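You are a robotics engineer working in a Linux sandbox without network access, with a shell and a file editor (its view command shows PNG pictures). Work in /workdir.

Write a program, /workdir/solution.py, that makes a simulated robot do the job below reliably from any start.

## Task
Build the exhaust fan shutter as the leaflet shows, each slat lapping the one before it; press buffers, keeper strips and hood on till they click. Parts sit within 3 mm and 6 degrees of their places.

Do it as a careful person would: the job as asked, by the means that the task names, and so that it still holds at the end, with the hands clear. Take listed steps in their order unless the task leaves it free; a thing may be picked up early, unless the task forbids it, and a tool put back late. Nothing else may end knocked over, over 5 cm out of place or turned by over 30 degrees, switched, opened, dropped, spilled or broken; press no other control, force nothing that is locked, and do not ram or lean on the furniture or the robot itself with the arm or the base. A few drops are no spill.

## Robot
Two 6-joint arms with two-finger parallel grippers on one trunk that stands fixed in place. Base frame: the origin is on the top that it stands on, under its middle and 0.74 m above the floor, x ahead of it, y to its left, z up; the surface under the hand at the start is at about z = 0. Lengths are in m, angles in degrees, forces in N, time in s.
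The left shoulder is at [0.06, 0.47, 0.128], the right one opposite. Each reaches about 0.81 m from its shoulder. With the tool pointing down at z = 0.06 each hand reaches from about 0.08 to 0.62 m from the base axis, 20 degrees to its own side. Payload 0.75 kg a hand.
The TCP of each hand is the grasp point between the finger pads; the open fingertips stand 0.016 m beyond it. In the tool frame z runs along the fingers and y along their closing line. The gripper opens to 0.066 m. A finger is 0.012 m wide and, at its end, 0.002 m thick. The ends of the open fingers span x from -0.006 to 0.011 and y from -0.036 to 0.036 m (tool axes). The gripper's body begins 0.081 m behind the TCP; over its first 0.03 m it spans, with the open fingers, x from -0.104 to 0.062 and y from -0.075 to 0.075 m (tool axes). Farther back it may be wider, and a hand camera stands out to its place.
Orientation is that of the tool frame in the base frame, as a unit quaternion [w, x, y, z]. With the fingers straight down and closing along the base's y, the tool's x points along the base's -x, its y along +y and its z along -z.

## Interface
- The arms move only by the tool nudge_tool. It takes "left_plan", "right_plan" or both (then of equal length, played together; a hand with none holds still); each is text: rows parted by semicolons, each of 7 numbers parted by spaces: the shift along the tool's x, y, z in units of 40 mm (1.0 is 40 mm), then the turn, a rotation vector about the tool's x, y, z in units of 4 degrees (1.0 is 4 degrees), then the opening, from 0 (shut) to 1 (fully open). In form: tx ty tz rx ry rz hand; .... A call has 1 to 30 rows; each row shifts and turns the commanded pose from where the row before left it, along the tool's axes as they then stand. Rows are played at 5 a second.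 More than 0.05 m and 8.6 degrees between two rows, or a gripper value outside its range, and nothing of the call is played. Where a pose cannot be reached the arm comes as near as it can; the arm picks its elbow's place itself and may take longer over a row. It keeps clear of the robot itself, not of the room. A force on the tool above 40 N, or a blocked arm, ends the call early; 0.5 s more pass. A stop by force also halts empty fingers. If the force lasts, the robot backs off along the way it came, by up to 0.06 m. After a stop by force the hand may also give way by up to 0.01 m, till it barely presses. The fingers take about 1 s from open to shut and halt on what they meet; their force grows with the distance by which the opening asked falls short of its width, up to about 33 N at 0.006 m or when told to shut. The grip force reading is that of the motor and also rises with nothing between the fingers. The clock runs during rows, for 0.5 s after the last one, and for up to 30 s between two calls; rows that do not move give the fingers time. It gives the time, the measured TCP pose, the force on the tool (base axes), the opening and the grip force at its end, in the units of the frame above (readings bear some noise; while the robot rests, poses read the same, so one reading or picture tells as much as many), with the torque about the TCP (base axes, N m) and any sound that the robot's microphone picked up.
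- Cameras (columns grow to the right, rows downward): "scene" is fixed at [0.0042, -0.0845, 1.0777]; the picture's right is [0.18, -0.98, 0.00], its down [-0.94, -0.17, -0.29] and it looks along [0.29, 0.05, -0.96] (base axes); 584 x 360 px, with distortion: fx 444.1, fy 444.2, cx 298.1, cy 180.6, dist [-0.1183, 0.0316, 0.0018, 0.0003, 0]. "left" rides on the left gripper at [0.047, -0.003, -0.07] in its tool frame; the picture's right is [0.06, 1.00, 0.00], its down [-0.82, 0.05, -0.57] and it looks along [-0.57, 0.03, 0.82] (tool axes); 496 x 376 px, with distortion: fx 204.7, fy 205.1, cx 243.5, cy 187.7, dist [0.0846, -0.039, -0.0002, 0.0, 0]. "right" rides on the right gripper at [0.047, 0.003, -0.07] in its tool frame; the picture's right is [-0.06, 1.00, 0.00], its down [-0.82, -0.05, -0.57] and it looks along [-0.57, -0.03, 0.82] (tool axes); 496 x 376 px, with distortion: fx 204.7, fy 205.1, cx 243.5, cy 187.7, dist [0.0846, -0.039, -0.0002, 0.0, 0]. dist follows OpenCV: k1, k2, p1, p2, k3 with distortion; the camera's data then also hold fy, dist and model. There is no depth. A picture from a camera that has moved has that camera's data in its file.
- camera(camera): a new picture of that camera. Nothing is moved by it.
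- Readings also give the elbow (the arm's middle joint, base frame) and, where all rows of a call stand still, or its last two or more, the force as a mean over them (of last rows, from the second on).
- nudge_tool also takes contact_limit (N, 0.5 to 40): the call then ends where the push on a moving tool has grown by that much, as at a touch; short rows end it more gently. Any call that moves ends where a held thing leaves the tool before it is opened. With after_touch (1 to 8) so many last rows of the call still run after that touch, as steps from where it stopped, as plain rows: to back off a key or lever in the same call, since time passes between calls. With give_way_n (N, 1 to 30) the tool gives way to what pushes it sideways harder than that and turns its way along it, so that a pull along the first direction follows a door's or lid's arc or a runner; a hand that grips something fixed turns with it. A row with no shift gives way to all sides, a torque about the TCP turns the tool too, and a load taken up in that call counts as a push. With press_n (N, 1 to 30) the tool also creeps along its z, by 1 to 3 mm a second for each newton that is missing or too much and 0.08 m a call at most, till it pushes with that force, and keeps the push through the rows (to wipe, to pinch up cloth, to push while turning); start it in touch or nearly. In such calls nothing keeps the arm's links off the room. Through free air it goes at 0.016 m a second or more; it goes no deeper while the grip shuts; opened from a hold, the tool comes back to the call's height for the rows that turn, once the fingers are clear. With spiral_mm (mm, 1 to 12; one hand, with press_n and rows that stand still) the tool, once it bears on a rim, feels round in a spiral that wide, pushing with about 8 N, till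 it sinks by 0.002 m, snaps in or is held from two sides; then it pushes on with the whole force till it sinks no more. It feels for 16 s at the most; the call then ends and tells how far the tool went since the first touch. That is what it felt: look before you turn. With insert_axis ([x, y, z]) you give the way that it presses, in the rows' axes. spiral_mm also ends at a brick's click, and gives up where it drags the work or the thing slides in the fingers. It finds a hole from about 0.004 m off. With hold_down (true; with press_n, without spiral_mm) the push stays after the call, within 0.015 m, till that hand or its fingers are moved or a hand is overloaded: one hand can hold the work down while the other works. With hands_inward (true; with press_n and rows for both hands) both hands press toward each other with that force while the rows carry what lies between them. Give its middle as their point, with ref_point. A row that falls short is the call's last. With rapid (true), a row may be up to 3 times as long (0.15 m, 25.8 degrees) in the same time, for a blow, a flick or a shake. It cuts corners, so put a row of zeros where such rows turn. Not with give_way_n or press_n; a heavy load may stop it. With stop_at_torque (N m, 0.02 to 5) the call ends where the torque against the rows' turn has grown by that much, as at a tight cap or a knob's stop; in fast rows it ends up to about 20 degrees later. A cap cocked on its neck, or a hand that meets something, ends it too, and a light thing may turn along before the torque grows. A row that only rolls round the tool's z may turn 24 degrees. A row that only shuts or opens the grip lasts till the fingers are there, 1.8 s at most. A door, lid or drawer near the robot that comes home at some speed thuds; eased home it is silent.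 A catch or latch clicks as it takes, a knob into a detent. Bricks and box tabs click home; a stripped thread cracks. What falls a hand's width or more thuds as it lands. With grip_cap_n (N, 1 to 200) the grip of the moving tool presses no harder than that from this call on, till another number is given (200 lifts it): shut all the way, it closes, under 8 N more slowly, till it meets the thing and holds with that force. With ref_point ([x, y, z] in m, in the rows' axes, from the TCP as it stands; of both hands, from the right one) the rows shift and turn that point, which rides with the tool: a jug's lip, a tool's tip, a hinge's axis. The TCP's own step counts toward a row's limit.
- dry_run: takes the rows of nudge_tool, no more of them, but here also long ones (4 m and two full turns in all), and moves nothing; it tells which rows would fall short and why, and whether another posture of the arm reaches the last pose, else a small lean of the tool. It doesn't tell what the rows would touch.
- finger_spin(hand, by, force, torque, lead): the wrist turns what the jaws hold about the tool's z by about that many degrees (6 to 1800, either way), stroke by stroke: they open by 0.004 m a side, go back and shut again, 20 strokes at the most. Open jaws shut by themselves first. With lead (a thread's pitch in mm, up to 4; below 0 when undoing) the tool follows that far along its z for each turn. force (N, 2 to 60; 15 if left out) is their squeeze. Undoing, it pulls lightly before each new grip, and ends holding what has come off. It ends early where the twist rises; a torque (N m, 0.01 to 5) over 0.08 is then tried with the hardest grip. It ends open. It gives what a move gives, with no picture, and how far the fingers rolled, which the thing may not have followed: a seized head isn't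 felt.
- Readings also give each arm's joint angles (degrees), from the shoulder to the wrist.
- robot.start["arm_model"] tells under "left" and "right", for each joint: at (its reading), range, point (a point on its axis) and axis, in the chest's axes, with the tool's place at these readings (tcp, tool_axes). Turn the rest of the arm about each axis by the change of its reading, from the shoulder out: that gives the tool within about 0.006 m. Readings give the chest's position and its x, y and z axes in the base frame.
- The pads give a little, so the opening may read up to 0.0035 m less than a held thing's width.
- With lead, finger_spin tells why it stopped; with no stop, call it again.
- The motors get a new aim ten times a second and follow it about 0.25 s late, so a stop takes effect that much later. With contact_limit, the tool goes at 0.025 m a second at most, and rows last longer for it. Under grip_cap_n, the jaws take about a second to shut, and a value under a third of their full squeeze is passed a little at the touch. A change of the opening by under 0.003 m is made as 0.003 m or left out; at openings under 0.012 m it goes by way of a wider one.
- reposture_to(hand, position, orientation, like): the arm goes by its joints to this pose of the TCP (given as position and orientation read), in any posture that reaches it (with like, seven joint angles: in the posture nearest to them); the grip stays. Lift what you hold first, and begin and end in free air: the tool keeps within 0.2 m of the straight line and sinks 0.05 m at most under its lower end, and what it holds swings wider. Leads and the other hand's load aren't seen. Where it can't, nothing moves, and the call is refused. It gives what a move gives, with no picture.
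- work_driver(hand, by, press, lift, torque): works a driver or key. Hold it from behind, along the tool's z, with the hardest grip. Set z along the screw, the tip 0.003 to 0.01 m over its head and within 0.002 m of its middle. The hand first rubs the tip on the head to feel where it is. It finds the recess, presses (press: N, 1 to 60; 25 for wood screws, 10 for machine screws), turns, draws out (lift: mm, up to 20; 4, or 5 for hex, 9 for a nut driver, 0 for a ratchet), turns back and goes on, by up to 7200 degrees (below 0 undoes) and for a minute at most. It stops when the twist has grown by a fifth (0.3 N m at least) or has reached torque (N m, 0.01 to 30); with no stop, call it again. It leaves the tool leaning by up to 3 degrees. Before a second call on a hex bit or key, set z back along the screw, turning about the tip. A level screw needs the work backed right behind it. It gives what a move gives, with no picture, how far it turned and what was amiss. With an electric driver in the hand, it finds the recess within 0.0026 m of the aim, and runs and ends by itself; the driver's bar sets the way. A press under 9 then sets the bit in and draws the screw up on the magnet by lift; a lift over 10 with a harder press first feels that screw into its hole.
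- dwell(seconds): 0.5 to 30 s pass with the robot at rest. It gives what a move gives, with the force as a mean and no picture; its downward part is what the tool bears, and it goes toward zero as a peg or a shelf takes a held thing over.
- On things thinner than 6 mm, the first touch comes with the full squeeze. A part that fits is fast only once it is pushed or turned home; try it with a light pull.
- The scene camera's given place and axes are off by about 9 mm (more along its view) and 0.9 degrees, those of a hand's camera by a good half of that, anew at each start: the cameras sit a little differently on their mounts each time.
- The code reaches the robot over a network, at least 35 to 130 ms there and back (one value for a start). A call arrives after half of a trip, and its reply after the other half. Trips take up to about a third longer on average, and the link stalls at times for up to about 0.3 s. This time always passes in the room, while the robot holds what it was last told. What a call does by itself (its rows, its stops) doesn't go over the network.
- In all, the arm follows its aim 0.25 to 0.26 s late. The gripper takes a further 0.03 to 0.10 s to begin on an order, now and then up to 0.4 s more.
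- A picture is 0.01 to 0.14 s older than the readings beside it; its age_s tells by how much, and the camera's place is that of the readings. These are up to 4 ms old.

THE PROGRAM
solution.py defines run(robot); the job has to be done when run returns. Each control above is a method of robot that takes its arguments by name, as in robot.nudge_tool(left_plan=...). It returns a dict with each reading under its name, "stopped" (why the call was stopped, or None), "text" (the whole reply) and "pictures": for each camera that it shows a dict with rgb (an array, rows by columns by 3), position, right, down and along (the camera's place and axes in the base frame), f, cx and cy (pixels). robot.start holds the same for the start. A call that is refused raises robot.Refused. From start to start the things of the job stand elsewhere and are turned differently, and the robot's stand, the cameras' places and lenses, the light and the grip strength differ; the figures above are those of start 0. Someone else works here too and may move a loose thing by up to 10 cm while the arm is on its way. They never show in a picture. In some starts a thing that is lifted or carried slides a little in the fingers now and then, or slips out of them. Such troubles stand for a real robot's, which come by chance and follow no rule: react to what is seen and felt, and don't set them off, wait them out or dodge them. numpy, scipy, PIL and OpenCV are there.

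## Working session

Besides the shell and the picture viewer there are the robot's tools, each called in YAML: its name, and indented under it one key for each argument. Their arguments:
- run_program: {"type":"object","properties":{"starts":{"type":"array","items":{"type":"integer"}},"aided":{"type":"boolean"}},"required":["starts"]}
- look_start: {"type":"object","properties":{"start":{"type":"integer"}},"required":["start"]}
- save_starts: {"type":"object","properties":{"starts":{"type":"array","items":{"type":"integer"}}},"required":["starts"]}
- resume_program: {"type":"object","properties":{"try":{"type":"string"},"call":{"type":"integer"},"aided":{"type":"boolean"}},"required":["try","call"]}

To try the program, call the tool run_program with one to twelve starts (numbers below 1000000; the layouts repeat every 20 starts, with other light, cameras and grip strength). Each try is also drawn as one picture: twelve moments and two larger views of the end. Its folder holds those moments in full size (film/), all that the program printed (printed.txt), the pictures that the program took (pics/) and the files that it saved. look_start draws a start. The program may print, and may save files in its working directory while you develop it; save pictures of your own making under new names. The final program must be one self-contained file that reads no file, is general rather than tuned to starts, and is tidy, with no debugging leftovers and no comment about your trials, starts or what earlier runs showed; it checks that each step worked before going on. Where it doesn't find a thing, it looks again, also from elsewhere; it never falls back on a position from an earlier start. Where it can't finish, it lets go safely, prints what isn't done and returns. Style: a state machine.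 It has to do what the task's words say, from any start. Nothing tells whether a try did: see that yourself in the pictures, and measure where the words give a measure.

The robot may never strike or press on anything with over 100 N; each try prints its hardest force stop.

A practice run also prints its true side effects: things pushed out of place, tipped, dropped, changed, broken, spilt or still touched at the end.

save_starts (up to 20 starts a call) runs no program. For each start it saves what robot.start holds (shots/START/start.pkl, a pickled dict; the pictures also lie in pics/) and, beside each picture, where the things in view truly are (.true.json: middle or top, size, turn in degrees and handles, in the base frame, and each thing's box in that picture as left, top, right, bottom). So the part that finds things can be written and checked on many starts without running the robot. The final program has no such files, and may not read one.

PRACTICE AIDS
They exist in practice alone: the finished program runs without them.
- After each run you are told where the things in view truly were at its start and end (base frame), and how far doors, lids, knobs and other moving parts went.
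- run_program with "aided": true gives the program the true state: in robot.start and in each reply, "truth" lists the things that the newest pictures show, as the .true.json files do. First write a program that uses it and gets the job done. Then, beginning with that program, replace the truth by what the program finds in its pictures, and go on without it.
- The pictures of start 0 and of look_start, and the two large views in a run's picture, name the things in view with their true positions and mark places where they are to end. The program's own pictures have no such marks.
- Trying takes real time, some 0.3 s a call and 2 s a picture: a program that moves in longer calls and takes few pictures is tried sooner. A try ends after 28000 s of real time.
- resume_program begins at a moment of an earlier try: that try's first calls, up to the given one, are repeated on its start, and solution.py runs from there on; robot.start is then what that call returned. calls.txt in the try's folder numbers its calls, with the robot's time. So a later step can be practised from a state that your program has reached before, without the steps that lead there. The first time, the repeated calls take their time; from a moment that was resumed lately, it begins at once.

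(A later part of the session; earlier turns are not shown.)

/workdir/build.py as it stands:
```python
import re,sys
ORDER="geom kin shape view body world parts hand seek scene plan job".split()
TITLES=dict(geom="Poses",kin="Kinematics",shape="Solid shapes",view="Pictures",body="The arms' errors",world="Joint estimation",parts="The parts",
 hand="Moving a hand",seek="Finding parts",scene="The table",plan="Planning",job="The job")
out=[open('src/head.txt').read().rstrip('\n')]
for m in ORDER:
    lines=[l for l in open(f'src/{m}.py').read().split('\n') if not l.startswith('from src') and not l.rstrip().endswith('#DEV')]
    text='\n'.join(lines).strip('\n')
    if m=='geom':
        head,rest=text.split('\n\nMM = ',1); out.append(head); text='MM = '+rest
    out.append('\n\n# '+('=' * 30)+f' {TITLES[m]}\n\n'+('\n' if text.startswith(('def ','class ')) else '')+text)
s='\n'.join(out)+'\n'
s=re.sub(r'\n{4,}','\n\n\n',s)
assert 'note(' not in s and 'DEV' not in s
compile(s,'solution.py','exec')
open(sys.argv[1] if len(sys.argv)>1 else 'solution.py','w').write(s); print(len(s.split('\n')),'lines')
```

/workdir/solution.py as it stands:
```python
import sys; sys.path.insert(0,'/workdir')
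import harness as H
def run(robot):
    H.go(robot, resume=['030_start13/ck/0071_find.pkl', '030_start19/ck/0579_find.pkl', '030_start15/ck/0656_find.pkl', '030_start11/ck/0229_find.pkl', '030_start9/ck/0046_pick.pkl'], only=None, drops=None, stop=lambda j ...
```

```bash
cd /workdir && python build.py && wc -l solution.py; python -m pyflakes solution.py 2>&1 | head -20; sed -n 1,760p solution.py
```

```text
2174 lines
2173 solution.py
python3.13: No module named pyflakes
"""Builds the exhaust fan shutter: screen, two buffers, five slats, two keeper strips and the hood, in the leaflet's order.

The hand cameras find the parts by fitting their shapes to the pictures; the same fits tell how far each arm is off its
readings. The frame is first brought to where both hands reach it. The class Job is the state machine.
"""
import itertools
from types import SimpleNamespace

import cv2
import numpy as np
from scipy.linalg import block_diag, eigh
from scipy.ndimage import distance_transform_edt, label, minimum_filter1d
from scipy.spatial.transform import Rotation


# ============================== Poses

MM = 0.001
X, Y, Z = np.eye(3)


def unit(v):
    return v / np.linalg.norm(v, axis=-1, keepdims=True)


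def rot(vector):
    return Rotation.from_rotvec(vector).as_matrix()


def turn(axis, degrees):
    return rot(np.radians(degrees) * np.asarray(axis, float))


def rotvec(R):
    return Rotation.from_matrix(R).as_rotvec()


def pose(R=None, p=(0, 0, 0)):
    T = np.eye(4)
    if R is not None:
        T[:3, :3] = R
    T[:3, 3] = p
    return T


def inv(T):
    return pose(T[:3, :3].T, -T[:3, :3].T @ T[:3, 3])


def apply(T, points):
    return np.asarray(points) @ T[:3, :3].T + T[:3, 3]


def nudged(T, d):
    """T shifted by d[:3] and turned by d[3:] about its own origin, both in the outer axes."""
    return pose(rot(d[3:]) @ T[:3, :3], T[:3, 3] + d[:3])


def gap(A, B):
    """The six numbers d for which nudged(B, d) is A."""
    return np.r_[A[:3, 3] - B[:3, 3], rotvec(A[:3, :3] @ B[:3, :3].T)]


def skew(v):
    return np.array([[0, -v[2], v[1]], [v[2], 0, -v[0]], [-v[1], v[0], 0]])


def raised(T, height):
    return pose(p=(0, 0, height)) @ T


def angle(a, b):
    """The angle between two directions, in degrees."""
    return np.degrees(np.arccos(np.clip(unit(a) @ unit(b), -1, 1)))


def heading(T):
    """The direction of a pose's x axis seen from above, in degrees."""
    return np.degrees(np.arctan2(T[1, 0], T[0, 0]))


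def tilt(T):
    return angle(T[:3, 2], Z)


def wrap(degrees):
    return (degrees + 180) % 360 - 180


# ============================== Kinematics

JOINTS = [0, 1, 3, 4, 5, 6]
DOWN = np.diag([-1.0, 1.0, -1.0])


class Chain:
    """An arm's joints as the robot describes them. Angles are in radians."""

    def __init__(self, model, chest):
        self.zero = np.radians(model["at"])[JOINTS]
        self.range = np.radians(model["range"])[JOINTS]
        self.points = np.array(model["point"])[JOINTS] + chest
        self.axes = unit(np.array(model["axis"])[JOINTS])
        self.cross = np.array([skew(a) for a in self.axes])
        self.tool = pose(Rotation.from_matrix(np.array(model["tool_axes"]).T).as_matrix(), np.array(model["tcp"]) + chest)

    def links(self, q):
        """The tool's pose, and a point and the direction of each joint's axis."""
        R, p, points, axes = np.eye(3), np.zeros(3), [], []
        for turned, point, axis, K in zip(q - self.zero, self.points, self.axes, self.cross):
            points.append(R @ point + p)
            axes.append(R @ axis)
            R = R @ (np.eye(3) + np.sin(turned) * K + (1 - np.cos(turned)) * K @ K)
            p = points[-1] - R @ point
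        return pose(R, p) @ self.tool, np.array(points), np.array(axes)

    def forward(self, q):
        return self.links(q)[0]

    def jacobian(self, q):
        T, points, axes = self.links(q)
        return np.c_[np.cross(axes, T[:3, 3] - points), axes].T

    def inverse(self, T, q):
        """The joint angles near q that bring the tool to T, or None."""
        weight = np.array([1, 1, 1, 0.2, 0.2, 0.2])
        for _ in range(25):
            now, points, axes = self.links(q)
            miss = gap(T, now) * weight
            if np.abs(miss).max() < 1e-6:
                return q
            J = np.c_[np.cross(axes, now[:3, 3] - points), axes].T * weight[:, None]
            step = np.linalg.solve(J.T @ J + 1e-6 * np.eye(6), J.T @ miss)
            q = q + step * min(1, 0.5 / np.abs(step).max())
        return None

    def weight_torque(self, q):
        """The torque of the arm's own weight about each joint."""
        T, p, axes = self.links(q)
        masses = [(1, (p[1] + p[2]) / 2, 0.8), (2, (p[2] + p[3]) / 2, 0.35), (3, (p[3] + p[4]) / 2, 0.35),
                  (5, T[:3, 3] - 0.11 * T[:3, 2], 0.7)]
        return sum((np.arange(6) <= link) * (axes * np.cross(at - p, -9.81 * kg * Z)).sum(1) for link, at, kg in masses)


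# ============================== Solid shapes


def prism(axis, low, high, profile, tint):
    """A convex profile, given in the two axes that follow `axis`, drawn out along it. Lengths are in mm."""
    profile = np.array(profile, float)
    n = len(profile)
    corners = np.zeros((2 * n, 3))
    corners[:, [(axis + 1) % 3, (axis + 2) % 3]] = np.tile(profile, (2, 1))
    corners[:, axis] = np.repeat(sorted((low, high)), n)
    corners *= MM
    along, i = np.eye(3)[axis], np.arange(n)
    normals = unit(np.cross(corners[(i + 1) % n] - corners[i], along))
    normals *= np.sign(((corners[i] - corners.mean(0)) * normals).sum(1))[:, None]
    normals = np.vstack([normals, -along, along])
    edges = np.vstack([np.c_[i, (i + 1) % n, i, [n] * n], np.c_[n + i, n + (i + 1) % n, i, [n + 1] * n],
                       np.c_[i, n + i, i, (i - 1) % n]])
    return SimpleNamespace(corners=corners, normals=normals, levels=(corners @ normals.T).max(0), edges=edges, tint=tint)


def box(x0, x1, y0, y1, z0, z1, tint):
    return prism(2, z0, z1, [(x0, y0), (x1, y0), (x1, y1), (x0, y1)], tint)


def rod(axis, low, high, a, b, radius, tint, sides=12):
    around = np.arange(sides) * 2 * np.pi / sides
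    radius *= (1 + 1 / np.cos(np.pi / sides)) / 2
    return prism(axis, low, high, np.c_[a + radius * np.cos(around), b + radius * np.sin(around)], tint)


def moved(solid, T):
    corners, normals = apply(T, solid.corners), solid.normals @ T[:3, :3].T
    return SimpleNamespace(corners=corners, normals=normals, levels=(corners @ normals.T).max(0), edges=solid.edges, tint=solid.tint)


class Shape:
    """A thing's form as a union of convex solids, with what is needed to foretell its edges in a picture."""

    def __init__(self, solids, spacing=4.0):
        self.spacing = spacing
        faces = max(len(s.levels) for s in solids)
        self.tint = solids[0].tint
        self.tints = np.array([s.tint for s in solids] + [""])
        self.normals = np.array([np.resize(s.normals, (faces, 3)) for s in solids])
        self.levels = np.array([np.resize(s.levels, faces) for s in solids])
        self.corners = np.vstack([s.corners for s in solids])
        self.low = np.array([s.corners.min(0) for s in solids])
        self.high = np.array([s.corners.max(0) for s in solids])
        self.heads, self.tails = (np.vstack([s.corners[s.edges[:, k]] for s in solids]) for k in (0, 1))
        self.faces = [np.vstack([s.normals[s.edges[:, k]] for s in solids]) for k in (2, 3)]
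        self.owner = np.concatenate([[i] * len(s.edges) for i, s in enumerate(solids)])

    def clearance(self, points):
        """Roughly how far outside the shape each point lies; below zero inside it."""
        near = np.all((self.low < points.max(0) + 0.01) & (self.high > points.min(0) - 0.01), 1)
        if not near.any():
            return np.full(len(points), 0.01)
        return (self.normals[near] @ points.T - self.levels[near, :, None]).max(1).min(0)

    def cast(self, eye, rays, shrink=0.0):
        """For each ray: how far along it the shape is met, which solid is met, and the normal there."""
        with np.errstate(all="ignore"):
            a, b = (self.low + min(shrink, 0) - eye) / rays[:, None], (self.high - min(shrink, 0) - eye) / rays[:, None]
            ray, solid = np.nonzero(np.minimum(a, b).max(2) <= np.maximum(a, b).min(2))
            slope = np.einsum("nkj,nj->nk", self.normals[solid], rays[ray])
            reach = (self.levels - shrink - self.normals @ eye)[solid] / slope
        enter = np.where(slope < 0, reach, -np.inf)
        face, enter, leave = enter.argmax(1), enter.max(1), np.where(slope >= 0, reach, np.inf).min(1)
        hits = np.nonzero((enter < leave) & (enter > 0))[0]
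        hits = hits[np.argsort(-enter[hits])]
        depth, met, normal = np.full(len(rays), 9.0), np.full(len(rays), -1), np.zeros((len(rays), 3))
        depth[ray[hits]], met[ray[hits]] = enter[hits], solid[hits]
        normal[ray[hits]] = self.normals[solid[hits], face[hits]]
        return depth, met, normal

    def edges(self, eye, spacing):
        """Points on the edges that show from `eye`, about `spacing` radians apart.

        Returns the points, the way across each edge (one radian long, outward at a rim), and whether it is a rim:
        a place where the shape's own tint ends."""
        front = [((eye - self.heads) * n).sum(1) > 0 for n in self.faces]
        sharp = (self.faces[0] * self.faces[1]).sum(1) < 0.8
        edge = np.nonzero((front[0] != front[1]) | (front[0] & front[1] & sharp))[0]
        span, sight = self.tails - self.heads, (self.tails + self.heads) / 2 - eye
        length = (np.linalg.norm(np.cross(span, sight), axis=1) / (sight * sight).sum(1))[edge]
        count = np.floor(length / spacing + edge * 0.618 % 1).astype(int)
        edge = np.repeat(edge, count)
        share = (np.arange(len(edge)) - np.repeat(np.cumsum(count) - count, count) + 0.5) / np.repeat(count, count)
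        points = self.heads[edge] + span[edge] * share[:, None]
        rays = points - eye
        across = unit(np.cross(rays, span[edge])) * np.linalg.norm(rays, axis=1)[:, None]
        sides = [rays - 0.003 * across, rays + 0.003 * across]
        (depth0, met0, normal0), (depth1, met1, normal1) = (self.cast(eye, s) for s in sides)
        step = np.abs(((sides[0] * depth0[:, None] - sides[1] * depth1[:, None]) * normal0).sum(1)) > 1.2 * MM
        tint0, tint1 = self.tints[met0], self.tints[met1]
        shows = (self.cast(eye, rays, 0.05 * MM)[0] > 0.998) & ((met0 == self.owner[edge]) | (met1 == self.owner[edge]))
        shows &= ((normal0 * normal1).sum(1) < 0.8) | step | (tint0 != tint1)
        rim = (tint0 == self.tint) != (tint1 == self.tint)
        across[tint0 != self.tint] *= -1
        return points[shows], across[shows], rim[shows]


# ============================== Pictures

MAT_COLOUR = np.array([105.0, 120.0, 98.0])


def ramp(x, zero, one):
    return np.clip((x - zero) / (one - zero), 0, 1)


def colour_gain(rgb):
    """The factors that bring a camera's colours to those in which the tints below are given."""
    pixels = cv2.blur(rgb, (3, 3))[::3, ::3].reshape(-1, 3) + 1.0
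    red, blue = np.log(pixels[:, 0] / pixels[:, 1]), np.log(pixels[:, 2] / pixels[:, 1])
    mat = (red < -0.05) & (red > -0.28) & (blue < -0.05) & (blue > -0.35) & (pixels[:, 1] > 60)
    return MAT_COLOUR / np.median(pixels[mat], 0) if mat.sum() > 300 else np.ones(3)


def leverage(jac):
    """Weights, 1 on average, that let a few short edges count as much as many long ones."""
    weight = np.ones(len(jac))
    for _ in range(2):
        share = ((jac @ np.linalg.inv((jac.T * weight) @ jac / len(jac) + 0.5 * np.eye(6))) * jac).sum(1) + 1e-6
        weight = np.clip(weight * share / (weight * share).mean(), 0.2, 8)
    return weight / weight.mean()


def worth(fit):
    """How well a fit explains its picture: about 0.9 where it is the right one."""
    return 0 if fit is None else (2 * fit.match + fit.weakest + fit.colour - 0.01 * fit.strain ** 2) / 4


class View:
    """One picture of a hand's camera. Points and poses here are in the camera's own axes."""

    def __init__(self, picture, gain):
        self.rgb = picture["rgb"]
        self.focal = np.array([picture["f"], picture["fy"]])
        self.centre = np.array([picture["cx"], picture["cy"]]) - 0.5
        self.dist = np.array(picture["dist"], float)
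        self.image = cv2.GaussianBlur((self.rgb * gain).astype(np.float32), (0, 0), 0.6)
        self.free = np.zeros(self.rgb.shape[:2], np.uint8)
        self.free[3:-3, 3:-3] = 1
        self.maps, self.known, self.stance, self.changes = {}, {}, None, None

    @property
    def camera(self):
        """The camera's pose in the base frame, as well as it is known by now."""
        return self.stance.body.camera(self.stance.q)

    def project(self, points):
        x, y = (points[..., k] / np.maximum(points[..., 2], 1e-4) for k in (0, 1))
        r2 = np.minimum(x * x + y * y, 2.8)
        k1, k2, p1, p2, k3 = self.dist
        gain = 1 + r2 * (k1 + r2 * (k2 + r2 * k3)) + 2 * p1 * np.clip(y, -2, 2) + 2 * p2 * np.clip(x, -2, 2)
        pixels = np.stack([x * gain + p2 * r2, y * gain + p1 * r2], -1) * self.focal + self.centre
        return np.where(points[..., 2:] > 0.005, np.clip(pixels, -5000, 5000), -5000)

    def rays(self, pixels):
        K = np.array([[self.focal[0], 0, self.centre[0]], [0, self.focal[1], self.centre[1]], [0, 0, 1]])
        flat = cv2.undistortPointsIter(np.array(pixels, float).reshape(-1, 1, 2), K, self.dist, None, None, (3, 30, 1e-9))
        return np.c_[flat[:, 0], np.ones(len(flat))]

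    def hide(self, outline):
        points = np.linspace(outline, np.roll(outline, -1, 0), 4, endpoint=False, axis=1).reshape(-1, 3)
        cv2.fillPoly(self.free, [np.round(self.project(points)).astype(np.int32)], 0)

    def fill(self, image, points, value):
        if len(points) and points[:, 2].min() > 0.01:
            cv2.fillConvexPoly(image, cv2.convexHull(np.round(self.project(points)).astype(np.int32)), value)

    @staticmethod
    def read(image, pixels, method=cv2.INTER_LINEAR):
        if pixels.size == 0:
            return np.zeros(pixels.shape[:-1] + image.shape[2:])
        grid = pixels.astype(np.float32).reshape(len(pixels), -1, 2)
        return cv2.remap(image, grid, None, method).reshape(pixels.shape[:-1] + image.shape[2:])

    def shows(self, pixels):
        return self.read(self.free, pixels, cv2.INTER_NEAREST) > 0

    def tint(self, name):
        """How well each pixel fits a tint, from 0 to 1."""
        if name not in self.maps:
            r, g, b = np.moveaxis(self.image, 2, 0)
            red, blue = np.log((r + 8) / (g + 8)), np.log((b + 8) / (g + 8))
            if name == "pale":
                found = ramp(red, -0.07, -0.02) * ramp(red, 0.19, 0.13) * ramp(g, 50, 75) * ramp(blue, -0.42, -0.32)
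            elif name == "dark":
                found = ramp(red, 0.2, 0.13) * ramp(g, 170, 130) * ramp(blue, -0.22, -0.15)
                found = ramp(red, -0.10, -0.05) * np.maximum(found, ramp(g, 45, 32) * ramp(red, 0.7, 0.55))
            elif name == "black":
                found = ramp(g, 75, 50)
            elif name == "green":
                found = ramp(red, -0.24, -0.36)
            elif name == "mat":
                found = ramp(red, -0.03, -0.07) * ramp(red, -0.32, -0.26) * ramp(g, 30, 45)
< truncated lines 346-475 >
...ns the picture; or None.

        While the best fit is not worth `enough`, it starts again from a little way to each side."""
        shifts = [np.zeros(6)]
        if np.sqrt(np.trace(spread[:3, :3]) + 0.08 ** 2 * np.trace(spread[3:, 3:])) / T[2, 3] * self.focal[0] > 2:
            shifts += self.search(shape, T, spread, blockers, np.random.default_rng(0))
        best = max((self.refine(shape, T, spread, blockers, shift) for shift in shifts), key=worth)
        for reach in (2 * MM, 4 * MM):
            if best and worth(best) < enough:
                shifts = [gap(best.T, T) + side * reach * spread[k] / spread[k, k] for k in (0, 1) for side in (-1, 1)]
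                best = max([best] + [self.refine(shape, T, spread, blockers, shift) for shift in shifts], key=worth)
        return best


# ============================== The arms' errors

FULL_OPENING = 0.066
TIP = 0.016
USUAL_LOAD = np.array([0, 4.5, 3, 0, 0, 0])
# Spread of an arm's unknown errors: joint offsets, give under its weight, place of its base, place of its camera.
ERROR_SPREAD = np.r_[np.radians([1.0, 1.5, 1.5, 3.0, 3.0, 3.0]), np.radians([0.3, 0.3, 1.0, 1.0]),
                     [3 * MM] * 3, np.radians([0.3] * 2), [1.2 * MM] * 3, np.radians([0.5] * 3)]


class Fingers:
    """The outline of the two open fingers in the tool's axes, in the manner of a Shape."""

    tint, spacing = "black", 4.0
    OUTLINE = np.array([(15.1, 14.4, -14), (8.8, 2.3, 16), (-0.95, 0, 16), (-17.65, 4.6, -30)]) * MM

    @classmethod
    def edges(cls, eye, spacing):
        share = np.linspace(0.07, 0.95, 16)[:, None]
        points, across = [], []
        for side in (-1, 1):
            outline = (cls.OUTLINE + Y * FULL_OPENING / 2) * (1, side, 1)
            for head, tail in (outline[:2], outline[2:]):
                points.append(head + (tail - head) * share)
                rays = points[-1] - eye
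                across.append(side * unit(np.cross(rays, tail - head)) * np.linalg.norm(rays, axis=1)[:, None])
        return np.vstack(points), np.vstack(across), np.ones(4 * len(share), bool)

    @classmethod
    def covers(cls, opening):
        """Closed outlines round all that the fingers and their knuckles hide from the camera."""
        finger = [(11, 2, 17.5), (9, -1, 17.5), (-2, -1, 17.5), (-10.3, 1, -6), (-18.7, 3, -30), (-27, 3, -54), (0, 0.5, -82),
                  (22, 27, -44), (16.4, 14.6, -14)]
        knuckle = [(32, 8, -51), (32.3, 19.5, -52), (30.5, 24.5, -54), (26, 27, -57), (22, 27.5, -60), (19, 29, -70),
                   (10, 34, -79), (10, 2, -79)]
        return [(np.array(outline) * MM + Y * opening / 2) * (1, side, 1) for outline in (finger, knuckle) for side in (-1, 1)]


class Body:
    """Where an arm's fingers and camera truly are, given its readings."""

    def __init__(self, start, side):
        self.side = side
        self.chain = Chain(start["arm_model"][side], start["chest position"])
        self.gain = colour_gain(start["pictures"][side]["rgb"])
        self.told_mount = inv(self.read_pose(start)) @ self.told_camera(start["pictures"][side])
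        self.mount = self.told_mount
        self.errors = np.zeros(len(ERROR_SPREAD))

    def read_pose(self, reply):
        w, x, y, z = reply[self.side + "_orientation"]
        return pose(Rotation.from_quat([x, y, z, w]).as_matrix(), reply[self.side + "_position"])

    @staticmethod
    def told_camera(picture):
        axes = np.c_[picture["right"], picture["down"], picture["along"]]
        return pose(Rotation.from_matrix(axes).as_matrix(), picture["position"])

    def joints(self, reply):
        """The joint angles of a reply, refined by the finer reading of the tool's pose."""
        q = np.radians(reply[self.side + "_joint angles"])[JOINTS]
        weight = np.repeat([1 / (0.1 * MM), 1 / np.radians(0.04)], 3)
        J, miss = self.chain.jacobian(q) * weight[:, None], gap(self.read_pose(reply), self.chain.forward(q)) * weight
        return q + np.linalg.solve(J.T @ J + np.eye(6) / np.radians(0.1) ** 2, J.T @ miss)

    def find_fingers(self, picture):
        """Learns from the open fingers in a picture how the camera sits on the hand."""
        view = View(picture, self.gain)
        found = view.fit(Fingers, inv(self.told_mount), np.diag(np.repeat([6 * MM, np.radians(0.3)], 3) ** 2))
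        if found:
            self.mount = inv(found.T)
        return found

    def offsets(self, q, errors):
        return errors[:6] + np.r_[0, errors[6:10], 0] * (self.chain.weight_torque(q) - USUAL_LOAD)

    def ends(self, errors):
        base = nudged(pose(p=self.chain.points[1]), np.r_[errors[10:15], 0]) @ pose(p=-self.chain.points[1])
        return base, nudged(np.eye(4), errors[15:])

    def tool(self, q, errors=None):
        errors = self.errors if errors is None else errors
        base, hand = self.ends(errors)
        return base @ self.chain.forward(q + self.offsets(q, errors)) @ hand

    def camera(self, q, errors=None):
        return self.tool(q, errors) @ self.mount

    def view(self, picture, reply):
        """A picture as a View, with the stance of the arm that took it."""
        view = View(picture, self.gain)
        for outline in Fingers.covers(reply[self.side + "_gripper_width"]):
            view.hide(apply(inv(self.mount), outline))
        q = self.joints(reply)
        camera = self.camera(q)
        slopes = np.array([gap(self.camera(q, self.errors + d), camera) for d in 1e-5 * np.eye(len(self.errors))]).T / 1e-5
        view.stance = SimpleNamespace(body=self, q=q, slopes=slopes)
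        return view


# ============================== Joint estimation

# What one picture's reckoned camera pose may be off by, however well the arm's errors are known.
VIEW_NOISE = np.diag(np.repeat([0.4 * MM, np.radians(0.12)], 3) ** 2)
SHAPE_NOISE = np.diag(np.repeat([0.3 * MM, np.radians(0.2)], 3) ** 2)


def spread(shift, height, tilt, yaw):
    """The covariance of a pose, from its uncertainties in mm and degrees."""
    return np.diag(np.r_[np.array([shift, shift, height]) * MM, np.radians([tilt, tilt, yaw])] ** 2)


def both(R):
    return np.kron(np.eye(2), R)


class Place:
    """Where a thing stands for as long as nothing moves it."""

    def __init__(self, T, doubt):
        self.T, self.guess, self.doubt, self.cov, self.slot = T, T, doubt, doubt, None


class World:
    """Estimates the arms' errors and the places of things together, from all that the cameras have seen."""

    def __init__(self, bodies):
        self.bodies, self.places, self.sightings = bodies, [], []
        self.cov = np.diag(np.tile(ERROR_SPREAD, len(bodies)) ** 2)

    def columns(self, stance):
        return len(ERROR_SPREAD) * self.bodies.index(stance.body) + np.arange(len(ERROR_SPREAD))

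    def model(self, stance, place):
        """A place's pose in the camera's axes, its slopes by the arm's errors and by the place, and its noise."""
        camera = stance.body.camera(stance.q)
        into = both(camera[:3, :3].T)
        lever = np.eye(6)
        lever[:3, 3:] = -skew(place.T[:3, 3] - camera[:3, 3])
        return inv(camera) @ place.T, np.c_[-into @ lever @ stance.slopes, into], into @ lever @ VIEW_NOISE @ lever.T @ into.T

    def expect(self, view, place):
        """A place's pose in the camera's axes, and the covariance of that."""
        T, slopes, noise = self.model(view.stance, place)
        columns = self.columns(view.stance)
        if place.slot is None:
            cov = block_diag(self.cov[np.ix_(columns, columns)], place.doubt)
        else:
            columns = np.r_[columns, place.slot]
            cov = self.cov[np.ix_(columns, columns)]
        return T, slopes @ cov @ slopes.T + noise

    def add(self, view, place, fit):
        if place.slot is None:
            place.slot = len(self.bodies) * len(ERROR_SPREAD) + 6 * len(self.places) + np.arange(6)
            self.places.append(place)
        self.sightings.append((view.stance, place, fit))
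        self.solve()

    def solve(self):
        count = len(self.bodies) * len(ERROR_SPREAD)
        for turn_number in range(5):
            normal = block_diag(np.diag(np.tile(ERROR_SPREAD, len(self.bodies)) ** -2), *(np.linalg.inv(p.doubt) for p in self.places))
            pull = normal @ np.concatenate([-b.errors for b in self.bodies] + [gap(p.guess, p.T) for p in self.places])
            for stance, place, fit in self.sightings:
                T, slopes, noise = self.model(stance, place)
                miss = gap(fit.measured, T)
                weight = np.linalg.solve(fit.information @ (noise + SHAPE_NOISE) + np.eye(6), fit.information)
                if turn_number or fit is not self.sightings[-1][2]:
                    weight = weight / (1 + miss @ weight @ miss / 25)
                columns = np.r_[self.columns(stance), place.slot]
                normal[np.ix_(columns, columns)] += slopes.T @ weight @ slopes
                pull[columns] += slopes.T @ weight @ miss
            self.cov = np.linalg.inv(normal)
            step = self.cov @ pull
            for body, part in zip(self.bodies, np.split(step[:count], len(self.bodies))):
                body.errors = body.errors + part
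            for place in self.places:
                place.T, place.cov = nudged(place.T, step[place.slot]), self.cov[np.ix_(place.slot, place.slot)]
            if turn_number and np.abs(step).max() < 1e-3:
                break


# ============================== The parts

# The parts, in mm. Each has x along its length and z up; the frame has y from the sill to the head.
POCKETS = -46.3 + 28.1 * np.arange(5)
WALL_TOP = 34
BOARD_TOP = 9 * MM


def frame_solids():
    solids = [box(-70.1, 70.1, -96, -70.2, 1.5, 19, "pale"), box(-70.1, 70.1, 74.1, 96, 1.5, WALL_TOP, "pale")]
    for s in (-1, 1):
        solids += [box(82.2 * s, 90.1 * s, -96, 96, 1.5, WALL_TOP, "pale"), box(90.1 * s, 106 * s, -96, 96, 1.5, 3.9, "pale"),
                   box(70.1 * s, 82.2 * s, -96, 96, 1.5, 25.7, "pale"), box(63.4 * s, 70.1 * s, -70.2, 74.1, 1.5, 3.6, "pale")]
        starts = [[(y + 4.9, WALL_TOP), (y + 3, 29.7), (y + 3, 25.7)] for y in np.r_[-99, POCKETS]]
        ends = [[(y - 3, 25.7), (y - 3, 29.7), (y - 4.9, WALL_TOP)] for y in POCKETS] + [[(96, 25.7), (96, WALL_TOP)]]
        solids += [prism(0, 70.1 * s, 82.2 * s, a + b, "pale") for a, b in zip(starts, ends)]
        solids += [rod(2, WALL_TOP, 43.2, x * s, y, 2.65, "pale") for x, y in ((81, -80.1), (81, 80.1), (45, 86.1))]
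        solids += [rod(2, 19, 26.3, 40 * s, -79.3, 2.3, "pale")] + [rod(2, 3.9, 4, 98.1 * s, y, 2.8, "black") for y in (-80, 80)]
    return solids


def rectangle(y0, y1, z0, z1):
    return [(0, y, z) for y in (y0, y1) for z in (z0, z1)]


def placed(x, y, z, R=None):
    return pose(R, np.array([x, y, z]) * MM)


def handle(section, offsets, clear, R=np.eye(3), bite=1.5):
    """Where a part can be gripped: its cross-section, how far from its middle, how far the fingertips stay off its foot,
    and how far past its widest place they go at the least."""
    return SimpleNamespace(section=np.array(section) @ R.T * MM, axis=R[:, 0], offsets=np.array(offsets) * MM, clear=clear * MM,
                           bite=bite * MM)


class Kind:
    """A kind of part.

    rests: the ways in which it can lie, each with how unusual that is; props: those in which it leans on something; wobble: by how many degrees it may lie off a rest
    (roll, pitch); twins: turns that change nothing about it; ends: its points that have to meet the frame; entry: the
    height over its seat at which they first can; play: how far off they may then be; pegs: the places on its top that are
    pressed; pins: its black points."""

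    def __init__(self, name, solids, spacing, handles, rests, wobble, twins, ends, entry=0, play=0.9, pegs=(), pins=(), props=()):
        self.name, self.solids, self.shape, self.handles = name, solids, Shape(solids, spacing), handles
        self.rests, self.wobble, self.twins, self.entry = rests, wobble, [pose(R) for R in twins], entry * MM
        self.play, self.props = play, props
        self.ends, self.pegs, self.pins = (np.reshape(points, (-1, 3)) * MM for points in (ends, pegs, pins))
        low, high = self.shape.corners.min(0), self.shape.corners.max(0)
        self.middle, self.size = (low + high) / 2, high - low
        self.corners = np.array(list(itertools.product(*zip(low, high))))

    def outline(self, margin):
        return self.corners + margin * np.sign(self.corners - self.middle)


def rolls(*angles, odd=0):
    return [(turn(Z, yaw) @ turn(X, roll), odd) for roll in angles for yaw in (0, 180)]


SAME = [np.eye(3)]
HALF_TURN = [np.eye(3), turn(Z, 180)]
FRAME = Kind(
    "frame", frame_solids(), 4.0,
    handles=[handle(rectangle(74.1, 96, 0, WALL_TOP), [0, 20, -20], 11)]
    + [handle(rectangle(70.1, 90.1, 0, WALL_TOP), [0], 11, turn(Z, yaw)) for yaw in (-90, 90)],
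    rests=[(turn(Z, yaw), 0) for yaw in (0, 90, 180, 270)], wobble=(2, 2), twins=SAME, ends=[(0, 90, 0), (0, -90, 0)],
    props=[(turn(axis, 5) @ turn(Z, yaw), 0) for axis in (X, -X, Y, -Y) for yaw in (0, 90, 180, 270)])
SCREEN = Kind(
    "insect screen",
    [box(61 * s, 68.6 * s, -70.7, 70.7, 0, 4, "green") for s in (-1, 1)] + [box(-61, 61, 63 * s, 70.7 * s, 0, 4, "green") for s in (-1, 1)]
    + [box(-61, 61, -5.85, 5.85, 3.5, 16, "green"), box(-61, 61, -63, 63, 3, 3.5, "mesh")], 4.0,
    handles=[handle(rectangle(-6, 6, 4, 16), [18], 2.5)],
    rests=[(turn(Z, yaw), 0) for yaw in (0, 90)], wobble=(4, 4), twins=HALF_TURN, ends=[(68, 70, 0), (-68, -70, 0)], entry=30, play=1.4)
BUFFER_BODY = rod(2, 0.12, 11.88, 0, 0, 5.88, "red", 16)
BUFFER = Kind(
    "buffer", [BUFFER_BODY], 1.5,
    handles=[handle(BUFFER_BODY.corners / MM @ R, offsets, clear, R)
             for R, offsets, clear in [(turn(Z, yaw), [0], 3.3) for yaw in range(0, 180, 20)] + [(turn(Y, 90), [0, 2.5, -2.5], 1.8)]],
    rests=[(np.eye(3), 0)] + [(turn(Z, yaw) @ turn(Y, 90), 0.02) for yaw in range(0, 180, 45)], wobble=(0.5, 0.5),
    twins=[turn(Z, yaw) for yaw in range(0, 360, 30)], ends=[(0, 0, 0)], entry=7.5, pegs=[(0, 0, 12)])
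SLAT = Kind(
    "slat", [box(-68.7, 68.7, -18.4, 16.4, -3.1, -1.3, "pale"), box(-68.7, 68.7, -18.4, -16.9, -1.3, 7, "pale"),
             rod(0, -68.7, 68.7, 15.4, -4.3, 2.95, "grey")] + [rod(0, 68.7 * s, 80.5 * s, 15.4, -4.3, 2.25, "black") for s in (-1, 1)], 3.0,
    handles=[handle([(0, -18.4, -3.1), (0, 15.4, -7.3), (0, 18.4, -4.3), (0, -18.4, 7)], [28, 36, 20, 58], 2.2)],
    rests=rolls(0) + rolls(165, odd=0.03), wobble=(6, 4), twins=SAME, ends=[(80, 15.4, -4.3), (-80, 15.4, -4.3)], entry=7, play=1.3,
    pins=[(75, 15.4, -4.3), (-75, 15.4, -4.3)], props=rolls(40, 80, 120, -40, -80, -120, -158))
KEEPER = Kind(
    "keeper strip", [box(-88, 88, -8.95, 8.95, 0, 12, "dark")]
    + [rod(2, z, z + 0.1, 80.2 * s, 0, 3.6, "black") for s in (-1, 1) for z in (-0.1, 12)], 3.0,
    handles=[handle(rectangle(-9, 9, 0, 12), [38, 46, 18, 10, 70], 3)],
```

run_program:
  starts: [109,111,113,115,119,112,118,101]

```text
start 109: the program ran to its end; ended at 1014 s after 607 calls; force stops 0; side effects: none; picture: runs/035_start109/film.png
truly, at the start (base frame, m): shutter frame middle [0.333, 0.072, 0.022], turned -160.0 degrees; shutter slat middle [0.232, 0.324, 0.024], turned -90.0 degrees; shutter slat middle [0.296, 0.325, 0.024], turned -90.0 degrees; shutter slat middle [0.36, 0.325, 0.024], turned -90.0 degrees; shutter slat middle [0.424, 0.325, 0.024], turned -90.0 degrees; shutter slat middle [0.488, 0.325, 0.024], turned -90.0 degrees; insect screen middle [0.365, -0.155, 0.024], turned -90.0 degrees; rubber buffer middle [0.256, -0.118, 0.015], turned -74.0 degrees; rubber buffer middle [0.329, -0.315, 0.015], turned -104.0 degrees; keeper strip middle [0.325, -0.267, 0.015], turned -90.0 degrees; keeper strip middle [0.25, -0.42,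 0.006], turned 50.0 degrees; rain hood middle [0.475, -0.175, 0.027], turned -90.0 degrees; trim board middle [0.35, -0.205, 0.008], turned -90.0 degrees; brown plug middle [0.525, -0.218, 0.006], turned 0.0 degrees; slat board middle [0.361, 0.325, 0.011], turned -90.0 degrees; yellow plug middle [0.554, -0.218, 0.006], turned 0.0 degrees
truly, at the end (base frame, m): shutter frame middle [0.265, 0.046, 0.022], turned -179.0 degrees; shutter slat middle [0.265, 0.052, 0.033], turned -179.0 degrees; shutter slat middle [0.265, 0.079, 0.033], turned -179.0 degrees; shutter slat middle [0.265, 0.023, 0.033], turned -179.0 degrees; shutter slat middle [0.264, 0.107, 0.033], turned -179.0 degrees; shutter slat middle [0.267, -0.005, 0.033], turned -179.0 degrees; insect screen middle [0.264, 0.044, 0.012], turned 1.0 degrees; keeper strip middle [0.184, 0.045, 0.04], turned 1.0 degrees; keeper strip middle [0.25, -0.42, 0.006], turned 50.0 degrees; rain hood middle [0.475, -0.175, 0.027], turned -90.0 degrees; slat board middle [0.361, 0.325, 0.011], turned -90.0 degrees; trim board middle [0.35, -0.205, 0.008], turned -90.0 degrees; brown lead middle [0.525, -0.345, 0.003]; brown plug middle [0.525, -0.218, 0.006], turned 0.0 degrees; brown plug middle [0.525, -0.472, 0.006], turned 0.0 degrees; yellow lead middle [0.555, -0.345, 0.003]
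keeper strip, pick: the keeper strip is out of reach
keeper strip, pick: the keeper strip is out of reach
keeper strip, pick: the keeper strip is out of reach
keeper strip, pick: the keeper strip is out of reach
keeper strip, pick: the keeper strip is out of reach
keeper strip, pick: the keeper strip is out of reach
keeper strip, pick: the keeper strip is out of reach
keeper strip, pick: the keeper strip is out of reach
keeper strip, pick: the keeper strip is out of reach
keeper strip, pick: the keeper strip is out of reach
keeper strip, pick: the keeper strip is out of reach
Not done: keeper strip, hood

start 111: the program ran to its end; ended at 1127 s after 692 calls; force stops 0; side effects: none; picture: runs/035_start111/film.png
truly, at the start (base frame, m): shutter frame middle [0.272, 0.076, 0.022], turned 6.0 degrees; shutter slat middle [0.224, 0.324, 0.024], turned -90.0 degrees; shutter slat middle [0.288, 0.324, 0.024], turned -90.0 degrees; shutter slat middle [0.352, 0.324, 0.024], turned -90.0 degrees; shutter slat middle [0.416, 0.323, 0.024], turned -90.0 degrees; shutter slat middle [0.48, 0.323, 0.024], turned -90.0 degrees; insect screen middle [0.365, -0.155, 0.024], turned -90.0 degrees; rubber buffer middle [0.245, -0.115, 0.015], turned -90.0 degrees; keeper strip middle [0.325, -0.267, 0.015], turned -90.0 degrees; keeper strip middle [0.389, -0.376, 0.012], turned 56.0 degrees; rain hood middle [0.488, -0.201, 0.016], turned 74.0 degrees; trim board middle [0.35, -0.205, 0.008], turned -90.0 degrees; slat board middle [0.353, 0.324, 0.011], turned -90.0 degrees; brown plug middle [0.525, -0.218, 0.006], turned 0.0 degrees; yellow plug middle [0.554, -0.218, 0.006], turned 0.0 degrees; leaflet middle [0.628, 0.103, 0.133], turned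 -90.0 degrees
truly, at the end (base frame, m): shutter frame middle [0.275, 0.044, 0.022], turned 179.0 degrees; shutter slat middle [0.275, 0.021, 0.033], turned 179.0 degrees; shutter slat middle [0.276, 0.105, 0.033], turned 178.0 degrees; shutter slat middle [0.276, 0.077, 0.033], turned 178.0 degrees; shutter slat middle [0.276, 0.049, 0.033], turned 179.0 degrees; shutter slat middle [0.275, -0.007, 0.033], turned 178.0 degrees; insect screen middle [0.275, 0.041, 0.012], turned 179.0 degrees; keeper strip middle [0.356, 0.042, 0.04], turned -2.0 degrees; keeper strip middle [0.194, 0.046, 0.04], turned 179.0 degrees; rain hood middle [0.273, -0.042, 0.052], turned 178.0 degrees; slat board middle [0.353, 0.324, 0.011], turned -90.0 degrees; trim board middle [0.35, -0.205, 0.008], turned -90.0 degrees; brown lead middle [0.525, -0.345, 0.003]; brown plug middle [0.525, -0.218, 0.006], turned 0.0 degrees; brown plug middle [0.525, -0.472, 0.006], turned 0.0 degrees; yellow lead middle [0.555, -0.345, 0.003]

start 113: the program ran to its end; ended at 1089 s after 642 calls; force stops 0; side effects: none; picture: runs/035_start113/film.png
truly, at the start (base frame, m): shutter frame middle [0.368, 0.076, 0.022], turned 73.0 degrees; shutter slat middle [0.218, 0.321, 0.024], turned -89.0 degrees; shutter slat middle [0.282, 0.322, 0.024], turned -89.0 degrees; shutter slat middle [0.346, 0.322, 0.024], turned -89.0 degrees; shutter slat middle [0.41, 0.323, 0.024], turned -89.0 degrees; shutter slat middle [0.474, 0.324, 0.024], turned -89.0 degrees; insect screen middle [0.365, -0.155, 0.024], turned -90.0 degrees; rubber buffer middle [0.281, -0.337, 0.015], turned 35.0 degrees; keeper strip middle [0.392, -0.323, 0.015], turned 70.0 degrees; keeper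 strip middle [0.278, -0.422, 0.006], turned -100.0 degrees; rain hood middle [0.475, -0.175, 0.027], turned -90.0 degrees; trim board middle [0.35, -0.205, 0.008], turned -90.0 degrees; brown plug middle [0.525, -0.218, 0.006], turned 0.0 degrees; yellow plug middle [0.554, -0.218, 0.006], turned 0.0 degrees; slat board middle [0.347, 0.322, 0.011], turned -89.0 degrees; brown lead middle [0.525, -0.345, 0.003]
truly, at the end (base frame, m): shutter frame middle [0.267, 0.043, 0.022], turned -180.0 degrees; shutter slat middle [0.268, 0.021, 0.033], turned -180.0 degrees; shutter slat middle [0.266, 0.105, 0.033], turned -180.0 degrees; shutter slat middle [0.268, 0.048, 0.033], turned -180.0 degrees; shutter slat middle [0.268, 0.077, 0.033], turned -180.0 degrees; shutter slat middle [0.266, -0.009, 0.033], turned -180.0 degrees; keeper strip middle [0.186, 0.043, 0.04], turned -180.0 degrees; keeper strip middle [0.348, 0.043, 0.04], turned 180.0 degrees; rain hood middle [0.268, -0.043, 0.052], turned 180.0 degrees; slat board middle [0.347, 0.322, 0.011], turned -89.0 degrees; trim board middle [0.35, -0.205, 0.008], turned -90.0 degrees; brown lead middle [0.525, -0.345, 0.003]; brown plug middle [0.525, -0.218, 0.006], turned 0.0 degrees; brown plug middle [0.525, -0.472, 0.006], turned 0.0 degrees; yellow lead middle [0.555, -0.345, 0.003]; yellow plug middle [0.554, -0.218, 0.006], turned 0.0 degrees
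slat, pick: the left arm was stopped: stopped in row 7 (left hand): the held thing left the tool; the commanded pose is now the measured one
slat, insert: the left arm was stopped: stopped in row 2 (left hand): the held thing left the tool; the commanded pose is now the measured one

start 115: the program ran to its end; ended at 1486 s after 855 calls; force stops 0; side effects: none; picture: runs/035_start115/film.png
truly, at the start (base frame, m): shutter frame middle [0.331, 0.083, 0.022], turned -91.0 degrees; shutter slat middle [0.232, 0.318, 0.024], turned -93.0 degrees; shutter slat middle [0.296, 0.315, 0.024], turned -93.0 degrees; shutter slat middle [0.36, 0.312, 0.024], turned -93.0 degrees; shutter slat middle [0.424, 0.309, 0.024], turned -93.0 degrees; shutter slat middle [0.488, 0.306, 0.024], turned -93.0 degrees; insect screen middle [0.37, -0.169, 0.024], turned -93.0 degrees; rubber buffer middle [0.228, -0.102, 0.015], turned -72.0 degrees; rubber buffer middle [0.293, -0.269, 0.015], turned 53.0 degrees; keeper strip middle [0.206, -0.3, 0.015], turned -21.0 degrees; keeper strip middle [0.38, -0.412, 0.011], turned 39.0 degrees; rain hood middle [0.479, -0.194, 0.027], turned -93.0 degrees; trim board middle [0.353, -0.219, 0.008], turned -93.0 degrees; slat board middle [0.361, 0.312, 0.011], turned -93.0 degrees; brown plug middle [0.525, -0.218, 0.006], turned 0.0 degrees; yellow plug middle [0.554, -0.218, 0.006], turned 0.0 degrees
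truly, at the end (base frame, m): shutter frame middle [0.232, 0.057, 0.022], turned 174.0 degrees; shutter slat middle [0.231, 0.035, 0.033], turned 174.0 degrees; shutter slat middle [0.235, 0.091, 0.033], turned 174.0 degrees; shutter slat middle [0.233, 0.063, 0.033], turned 174.0 degrees; shutter slat middle [0.239, 0.118, 0.033], turned 174.0 degrees; shutter slat middle [0.227, 0.007, 0.033], turned 174.0 degrees; insect screen middle [0.232, 0.055, 0.012], turned -5.0 degrees; rubber buffer middle [0.279, 0.132, 0.025], turned 107.0 degrees; rubber buffer middle [0.2, 0.14, 0.025], turned 29.0 degrees; keeper strip middle [0.312, 0.049, 0.04], turned 174.0 degrees; keeper strip middle [0.151, 0.065, 0.04], turned -6.0 degrees; rain hood middle [0.365, -0.055, 0.015], turned 106.0 degrees; slat board middle [0.361, 0.312, 0.011], turned -93.0 degrees; trim board middle [0.353, -0.219, 0.008], turned -93.0 degrees; brown lead middle [0.525, -0.345, 0.003]; brown plug middle [0.525, -0.218, 0.006], turned 0.0 degrees
keeper strip, insert: the right arm was stopped: stopped in row 13 (right hand): the held thing left the tool; the commanded pose is now the measured one
hood, pick: it does not sit in the fingers as it should
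hood, insert: the right arm was stopped: stopped in row 22 (right hand): the held thing left the tool; the commanded pose is now the measured one
hood, pick: something is in the fingers' way
hood, pick: it is not where it was
frame, find: not found
frame, find: not found
frame, find: not found
frame, find: not found
frame, find: not found
frame, find: not found
frame, find: not found
Not done: hood

start 119: the program ran to its end; ended at 1068 s after 656 calls; force stops 0; side effects: none; picture: runs/035_start119/film.png
truly, at the start (base frame, m): shutter frame middle [0.29, 0.091, 0.022], turned 180.0 degrees; shutter slat middle [0.235, 0.319, 0.024], turned -93.0 degrees; shutter slat middle [0.299, 0.316, 0.024], turned -93.0 degrees; shutter slat middle [0.363, 0.312, 0.024], turned -93.0 degrees; shutter slat middle [0.433, 0.293, 0.024], turned -95.0 degrees; shutter slat middle [0.491, 0.305, 0.024], turned -93.0 degrees; insect screen middle [0.365, -0.155, 0.024], turned -90.0 degrees; rubber buffer middle [0.232, -0.138, 0.015], turned 158.0 degrees; rubber buffer middle [0.245, -0.175, 0.015], turned -90.0 degrees; keeper strip middle [0.292, -0.253, 0.015], turned -93.0 degrees; keeper strip middle [0.37, -0.346, 0.014], turned 59.0 degrees; rain hood middle [0.475, -0.175, 0.027], turned -90.0 degrees; trim board middle [0.35, -0.205, 0.008], turned -90.0 degrees; slat board middle [0.364, 0.312, 0.011], turned -93.0 degrees; brown plug middle [0.525, -0.218, 0.006], turned 0.0 degrees; yellow plug middle [0.554, -0.218, 0.006], turned 0.0 degrees
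truly, at the end (base frame, m): shutter frame middle [0.279, 0.054, 0.022], turned -173.0 degrees; shutter slat middle [0.275, 0.088, 0.033], turned -173.0 degrees; shutter slat middle [0.273, 0.116, 0.033], turned -173.0 degrees; shutter slat middle [0.278, 0.06, 0.033], turned -173.0 degrees; shutter slat middle [0.284, 0.003, 0.033], turned -173.0 degrees; shutter slat middle [0.281, 0.032, 0.033], turned -173.0 degrees; insect screen middle [0.279, 0.052, 0.012], turned -174.0 degrees; keeper strip middle [0.36, 0.063, 0.04], turned 7.0 degrees; keeper strip middle [0.199, 0.045, 0.04], turned -173.0 degrees; rain hood middle [0.289, -0.031, 0.052], turned -173.0 degrees; slat board middle [0.363, 0.312, 0.011], turned -93.0 degrees; trim board middle [0.35, -0.205, 0.008], turned -90.0 degrees; brown lead middle [0.525, -0.345, 0.003]; brown plug middle [0.525, -0.218, 0.006], turned 0.0 degrees; brown plug middle [0.525, -0.472, 0.006], turned 0.0 degrees; yellow lead middle [0.555, -0.345, 0.003]

start 112: the program ran to its end; ended at 614 s after 337 calls; force stops 0; side effects: none; picture: runs/035_start112/film.png
truly, at the start (base frame, m): shutter frame middle [0.336, 0.028, 0.022], turned -96.0 degrees; shutter slat middle [0.159, 0.257, 0.024], turned -88.0 degrees; shutter slat middle [0.223, 0.259, 0.024], turned -88.0 degrees; shutter slat middle [0.287, 0.262, 0.024], turned -88.0 degrees; shutter slat middle [0.351, 0.265, 0.024], turned -88.0 degrees; shutter slat middle [0.415, 0.267, 0.024], turned -88.0 degrees; insect screen middle [0.314, -0.203, 0.024], turned -92.0 degrees; keeper strip middle [0.297, -0.313, 0.015], turned 79.0 degrees; keeper strip middle [0.259, -0.452, 0.011], turned 157.0 degrees; rain hood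 middle [0.495, -0.249, 0.011], turned -35.0 degrees; trim board middle [0.298, -0.252, 0.008], turned -92.0 degrees; slat board middle [0.288, 0.262, 0.011], turned -88.0 degrees; brown plug middle [0.473, -0.271, 0.006], turned -2.0 degrees; leaflet middle [0.585, 0.025, 0.133], turned -90.0 degrees; yellow plug middle [0.501, -0.272, 0.006], turned -2.0 degrees; brown lead middle [0.468, -0.398, 0.003]
truly, at the end (base frame, m): shutter frame middle [0.27, 0.047, 0.022], turned 180.0 degrees; shutter slat middle [0.159, 0.257, 0.024], turned -88.0 degrees; shutter slat middle [0.223, 0.259, 0.024], turned -88.0 degrees; shutter slat middle [0.287, 0.262, 0.024], turned -88.0 degrees; shutter slat middle [0.351, 0.265, 0.024], turned -88.0 degrees; shutter slat middle [0.415, 0.267, 0.024], turned -88.0 degrees; insect screen middle [0.314, -0.203, 0.024], turned -92.0 degrees; rubber buffer middle [0.175, -0.167, 0.015], turned 174.0 degrees; rubber buffer middle [0.174, -0.258, 0.015], turned 41.0 degrees; keeper strip middle [0.297, -0.313, 0.015], turned 79.0 degrees; keeper strip middle [0.259, -0.452, 0.011], turned 157.0 degrees; rain hood middle [0.495, -0.249, 0.011], turned -35.0 degrees; slat board middle [0.288, 0.262, 0.011], turned -88.0 degrees; trim board middle [0.298, -0.252, 0.008], turned -92.0 degrees; brown lead middle [0.468, -0.398, 0.003]; brown plug middle [0.473, -0.271, 0.006], turned -2.0 degrees
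insect screen, find: not found
insect screen, find: not found
insect screen, find: not found
insect screen, find: not found
insect screen, find: not found
insect screen, find: not found
insect screen, find: not found
insect screen, find: not found
insect screen, find: not found
insect screen, find: not found
insect screen, find: not found
Not done: insect screen, buffer, buffer, slat, slat, slat, slat, slat, keeper strip, keeper strip, hood

start 118: the program ran to its end; ended at 1254 s after 730 calls; force stops 0; side effects: none; picture: runs/035_start118/film.png
truly, at the start (base frame, m): shutter frame middle [0.365, 0.071, 0.022], turned -7.0 degrees; shutter slat middle [0.242, 0.31, 0.024], turned -90.0 degrees; shutter slat middle [0.306, 0.31, 0.024], turned -90.0 degrees; shutter slat middle [0.37, 0.31, 0.024], turned -90.0 degrees; shutter slat middle [0.434, 0.31, 0.024], turned -90.0 degrees; shutter slat middle [0.498, 0.31, 0.024], turned -90.0 degrees; insect screen middle [0.365, -0.155, 0.024], turned -90.0 degrees; rubber buffer middle [0.265, -0.222, 0.015], turned 58.0 degrees; keeper strip middle [0.2, -0.295, 0.014], turned -83.0 degrees; keeper strip middle [0.355, -0.378, 0.011], turned -120.0 degrees; rain hood middle [0.573, -0.193, 0.011], turned 3.0 degrees; trim board middle [0.35, -0.205, 0.008], turned -90.0 degrees; brown plug middle [0.529, -0.214, 0.006], turned -2.0 degrees; slat board middle [0.37, 0.31, 0.011], turned -90.0 degrees; yellow plug middle [0.558, -0.215, 0.006], turned -1.0 degrees; leaflet middle [0.635, 0.075, 0.133], turned -90.0 degrees
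truly, at the end (base frame, m): shutter frame middle [0.274, 0.054, 0.022], turned -179.0 degrees; shutter slat middle [0.274, 0.032, 0.033], turned -179.0 degrees; shutter slat middle [0.274, 0.059, 0.033], turned -179.0 degrees; shutter slat middle [0.273, 0.116, 0.033], turned -179.0 degrees; shutter slat middle [0.273, 0.088, 0.033], turned -179.0 degrees; shutter slat middle [0.276, 0.004, 0.033], turned -179.0 degrees; insect screen middle [0.274, 0.052, 0.012], turned -179.0 degrees; keeper strip middle [0.193, 0.053, 0.04], turned -179.0 degrees; keeper strip middle [0.355, 0.056, 0.04], turned 1.0 degrees; rain hood middle [0.276, -0.032, 0.052], turned -179.0 degrees; slat board middle [0.37, 0.31, 0.011], turned -90.0 degrees; trim board middle [0.35, -0.205, 0.008], turned -90.0 degrees; brown lead middle [0.525, -0.343, 0.003]; brown plug middle [0.522, -0.47, 0.006], turned -1.0 degrees; brown plug middle [0.528, -0.216, 0.006], turned -2.0 degrees; yellow lead middle [0.555, -0.342, 0.003]
keeper strip, insert: the right arm was stopped: stopped in row 4 (right hand): the held thing left the tool; the commanded pose is now the measured one
keeper strip, find: not found

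start 101: the program ran to its end; ended at 1247 s after 753 calls; force stops 0; side effects: none; picture: runs/035_start101/film.png
truly, at the start (base frame, m): shutter frame middle [0.259, 0.019, 0.022], turned -9.0 degrees; shutter slat middle [0.175, 0.256, 0.024], turned -93.0 degrees; shutter slat middle [0.239, 0.253, 0.024], turned -93.0 degrees; shutter slat middle [0.302, 0.249, 0.024], turned -93.0 degrees; shutter slat middle [0.366, 0.246, 0.024], turned -93.0 degrees; shutter slat middle [0.43, 0.243, 0.024], turned -93.0 degrees; insect screen middle [0.315, -0.205, 0.024], turned -90.0 degrees; keeper strip middle [0.275, -0.317, 0.015], turned -90.0 degrees; keeper strip middle [0.282, -0.451, 0.011], turned -15.0 degrees; rain hood middle [0.425, -0.225, 0.027], turned -90.0 degrees; trim board middle [0.3, -0.255, 0.008], turned -90.0 degrees; brown plug middle [0.475, -0.268, 0.006], turned 0.0 degrees; slat board middle [0.303, 0.249, 0.011], turned -93.0 degrees; yellow plug middle [0.504, -0.268, 0.006], turned 0.0 degrees; leaflet middle [0.59, 0.003, 0.133], turned -88.0 degrees; brown lead middle [0.475, -0.395, 0.003]
truly, at the end (base frame, m): shutter frame middle [0.266, 0.036, 0.022], turned 176.0 degrees; shutter slat middle [0.261, -0.014, 0.033], turned 175.0 degrees; shutter slat middle [0.268, 0.07, 0.033], turned 176.0 degrees; shutter slat middle [0.267, 0.041, 0.033], turned 176.0 degrees; shutter slat middle [0.27, 0.098, 0.033], turned 176.0 degrees; shutter slat middle [0.265, 0.014, 0.033], turned 176.0 degrees; insect screen middle [0.265, 0.033, 0.012], turned -4.0 degrees; rubber buffer middle [0.232, 0.118, 0.025], turned -175.0 degrees; rubber buffer middle [0.312, 0.112, 0.025], turned 112.0 degrees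; keeper strip middle [0.347, 0.03, 0.04], turned -5.0 degrees; keeper strip middle [0.185, 0.042, 0.04], turned 175.0 degrees; rain hood middle [0.259, -0.05, 0.052], turned 176.0 degrees; trim board middle [0.3, -0.254, 0.008], turned -90.0 degrees; slat board middle [0.303, 0.249, 0.011], turned -93.0 degrees; brown plug middle [0.475, -0.268, 0.006], turned 0.0 degrees; brown lead middle [0.475, -0.395, 0.003]
buffer, insert: the right arm was stopped: stopped in row 8 (right hand): the held thing left the tool; the commanded pose is now the measured one
keeper strip, set_down: the right arm was stopped: stopped in row 20 (right hand): the held thing left the tool; the commanded pose is now the measured one
```

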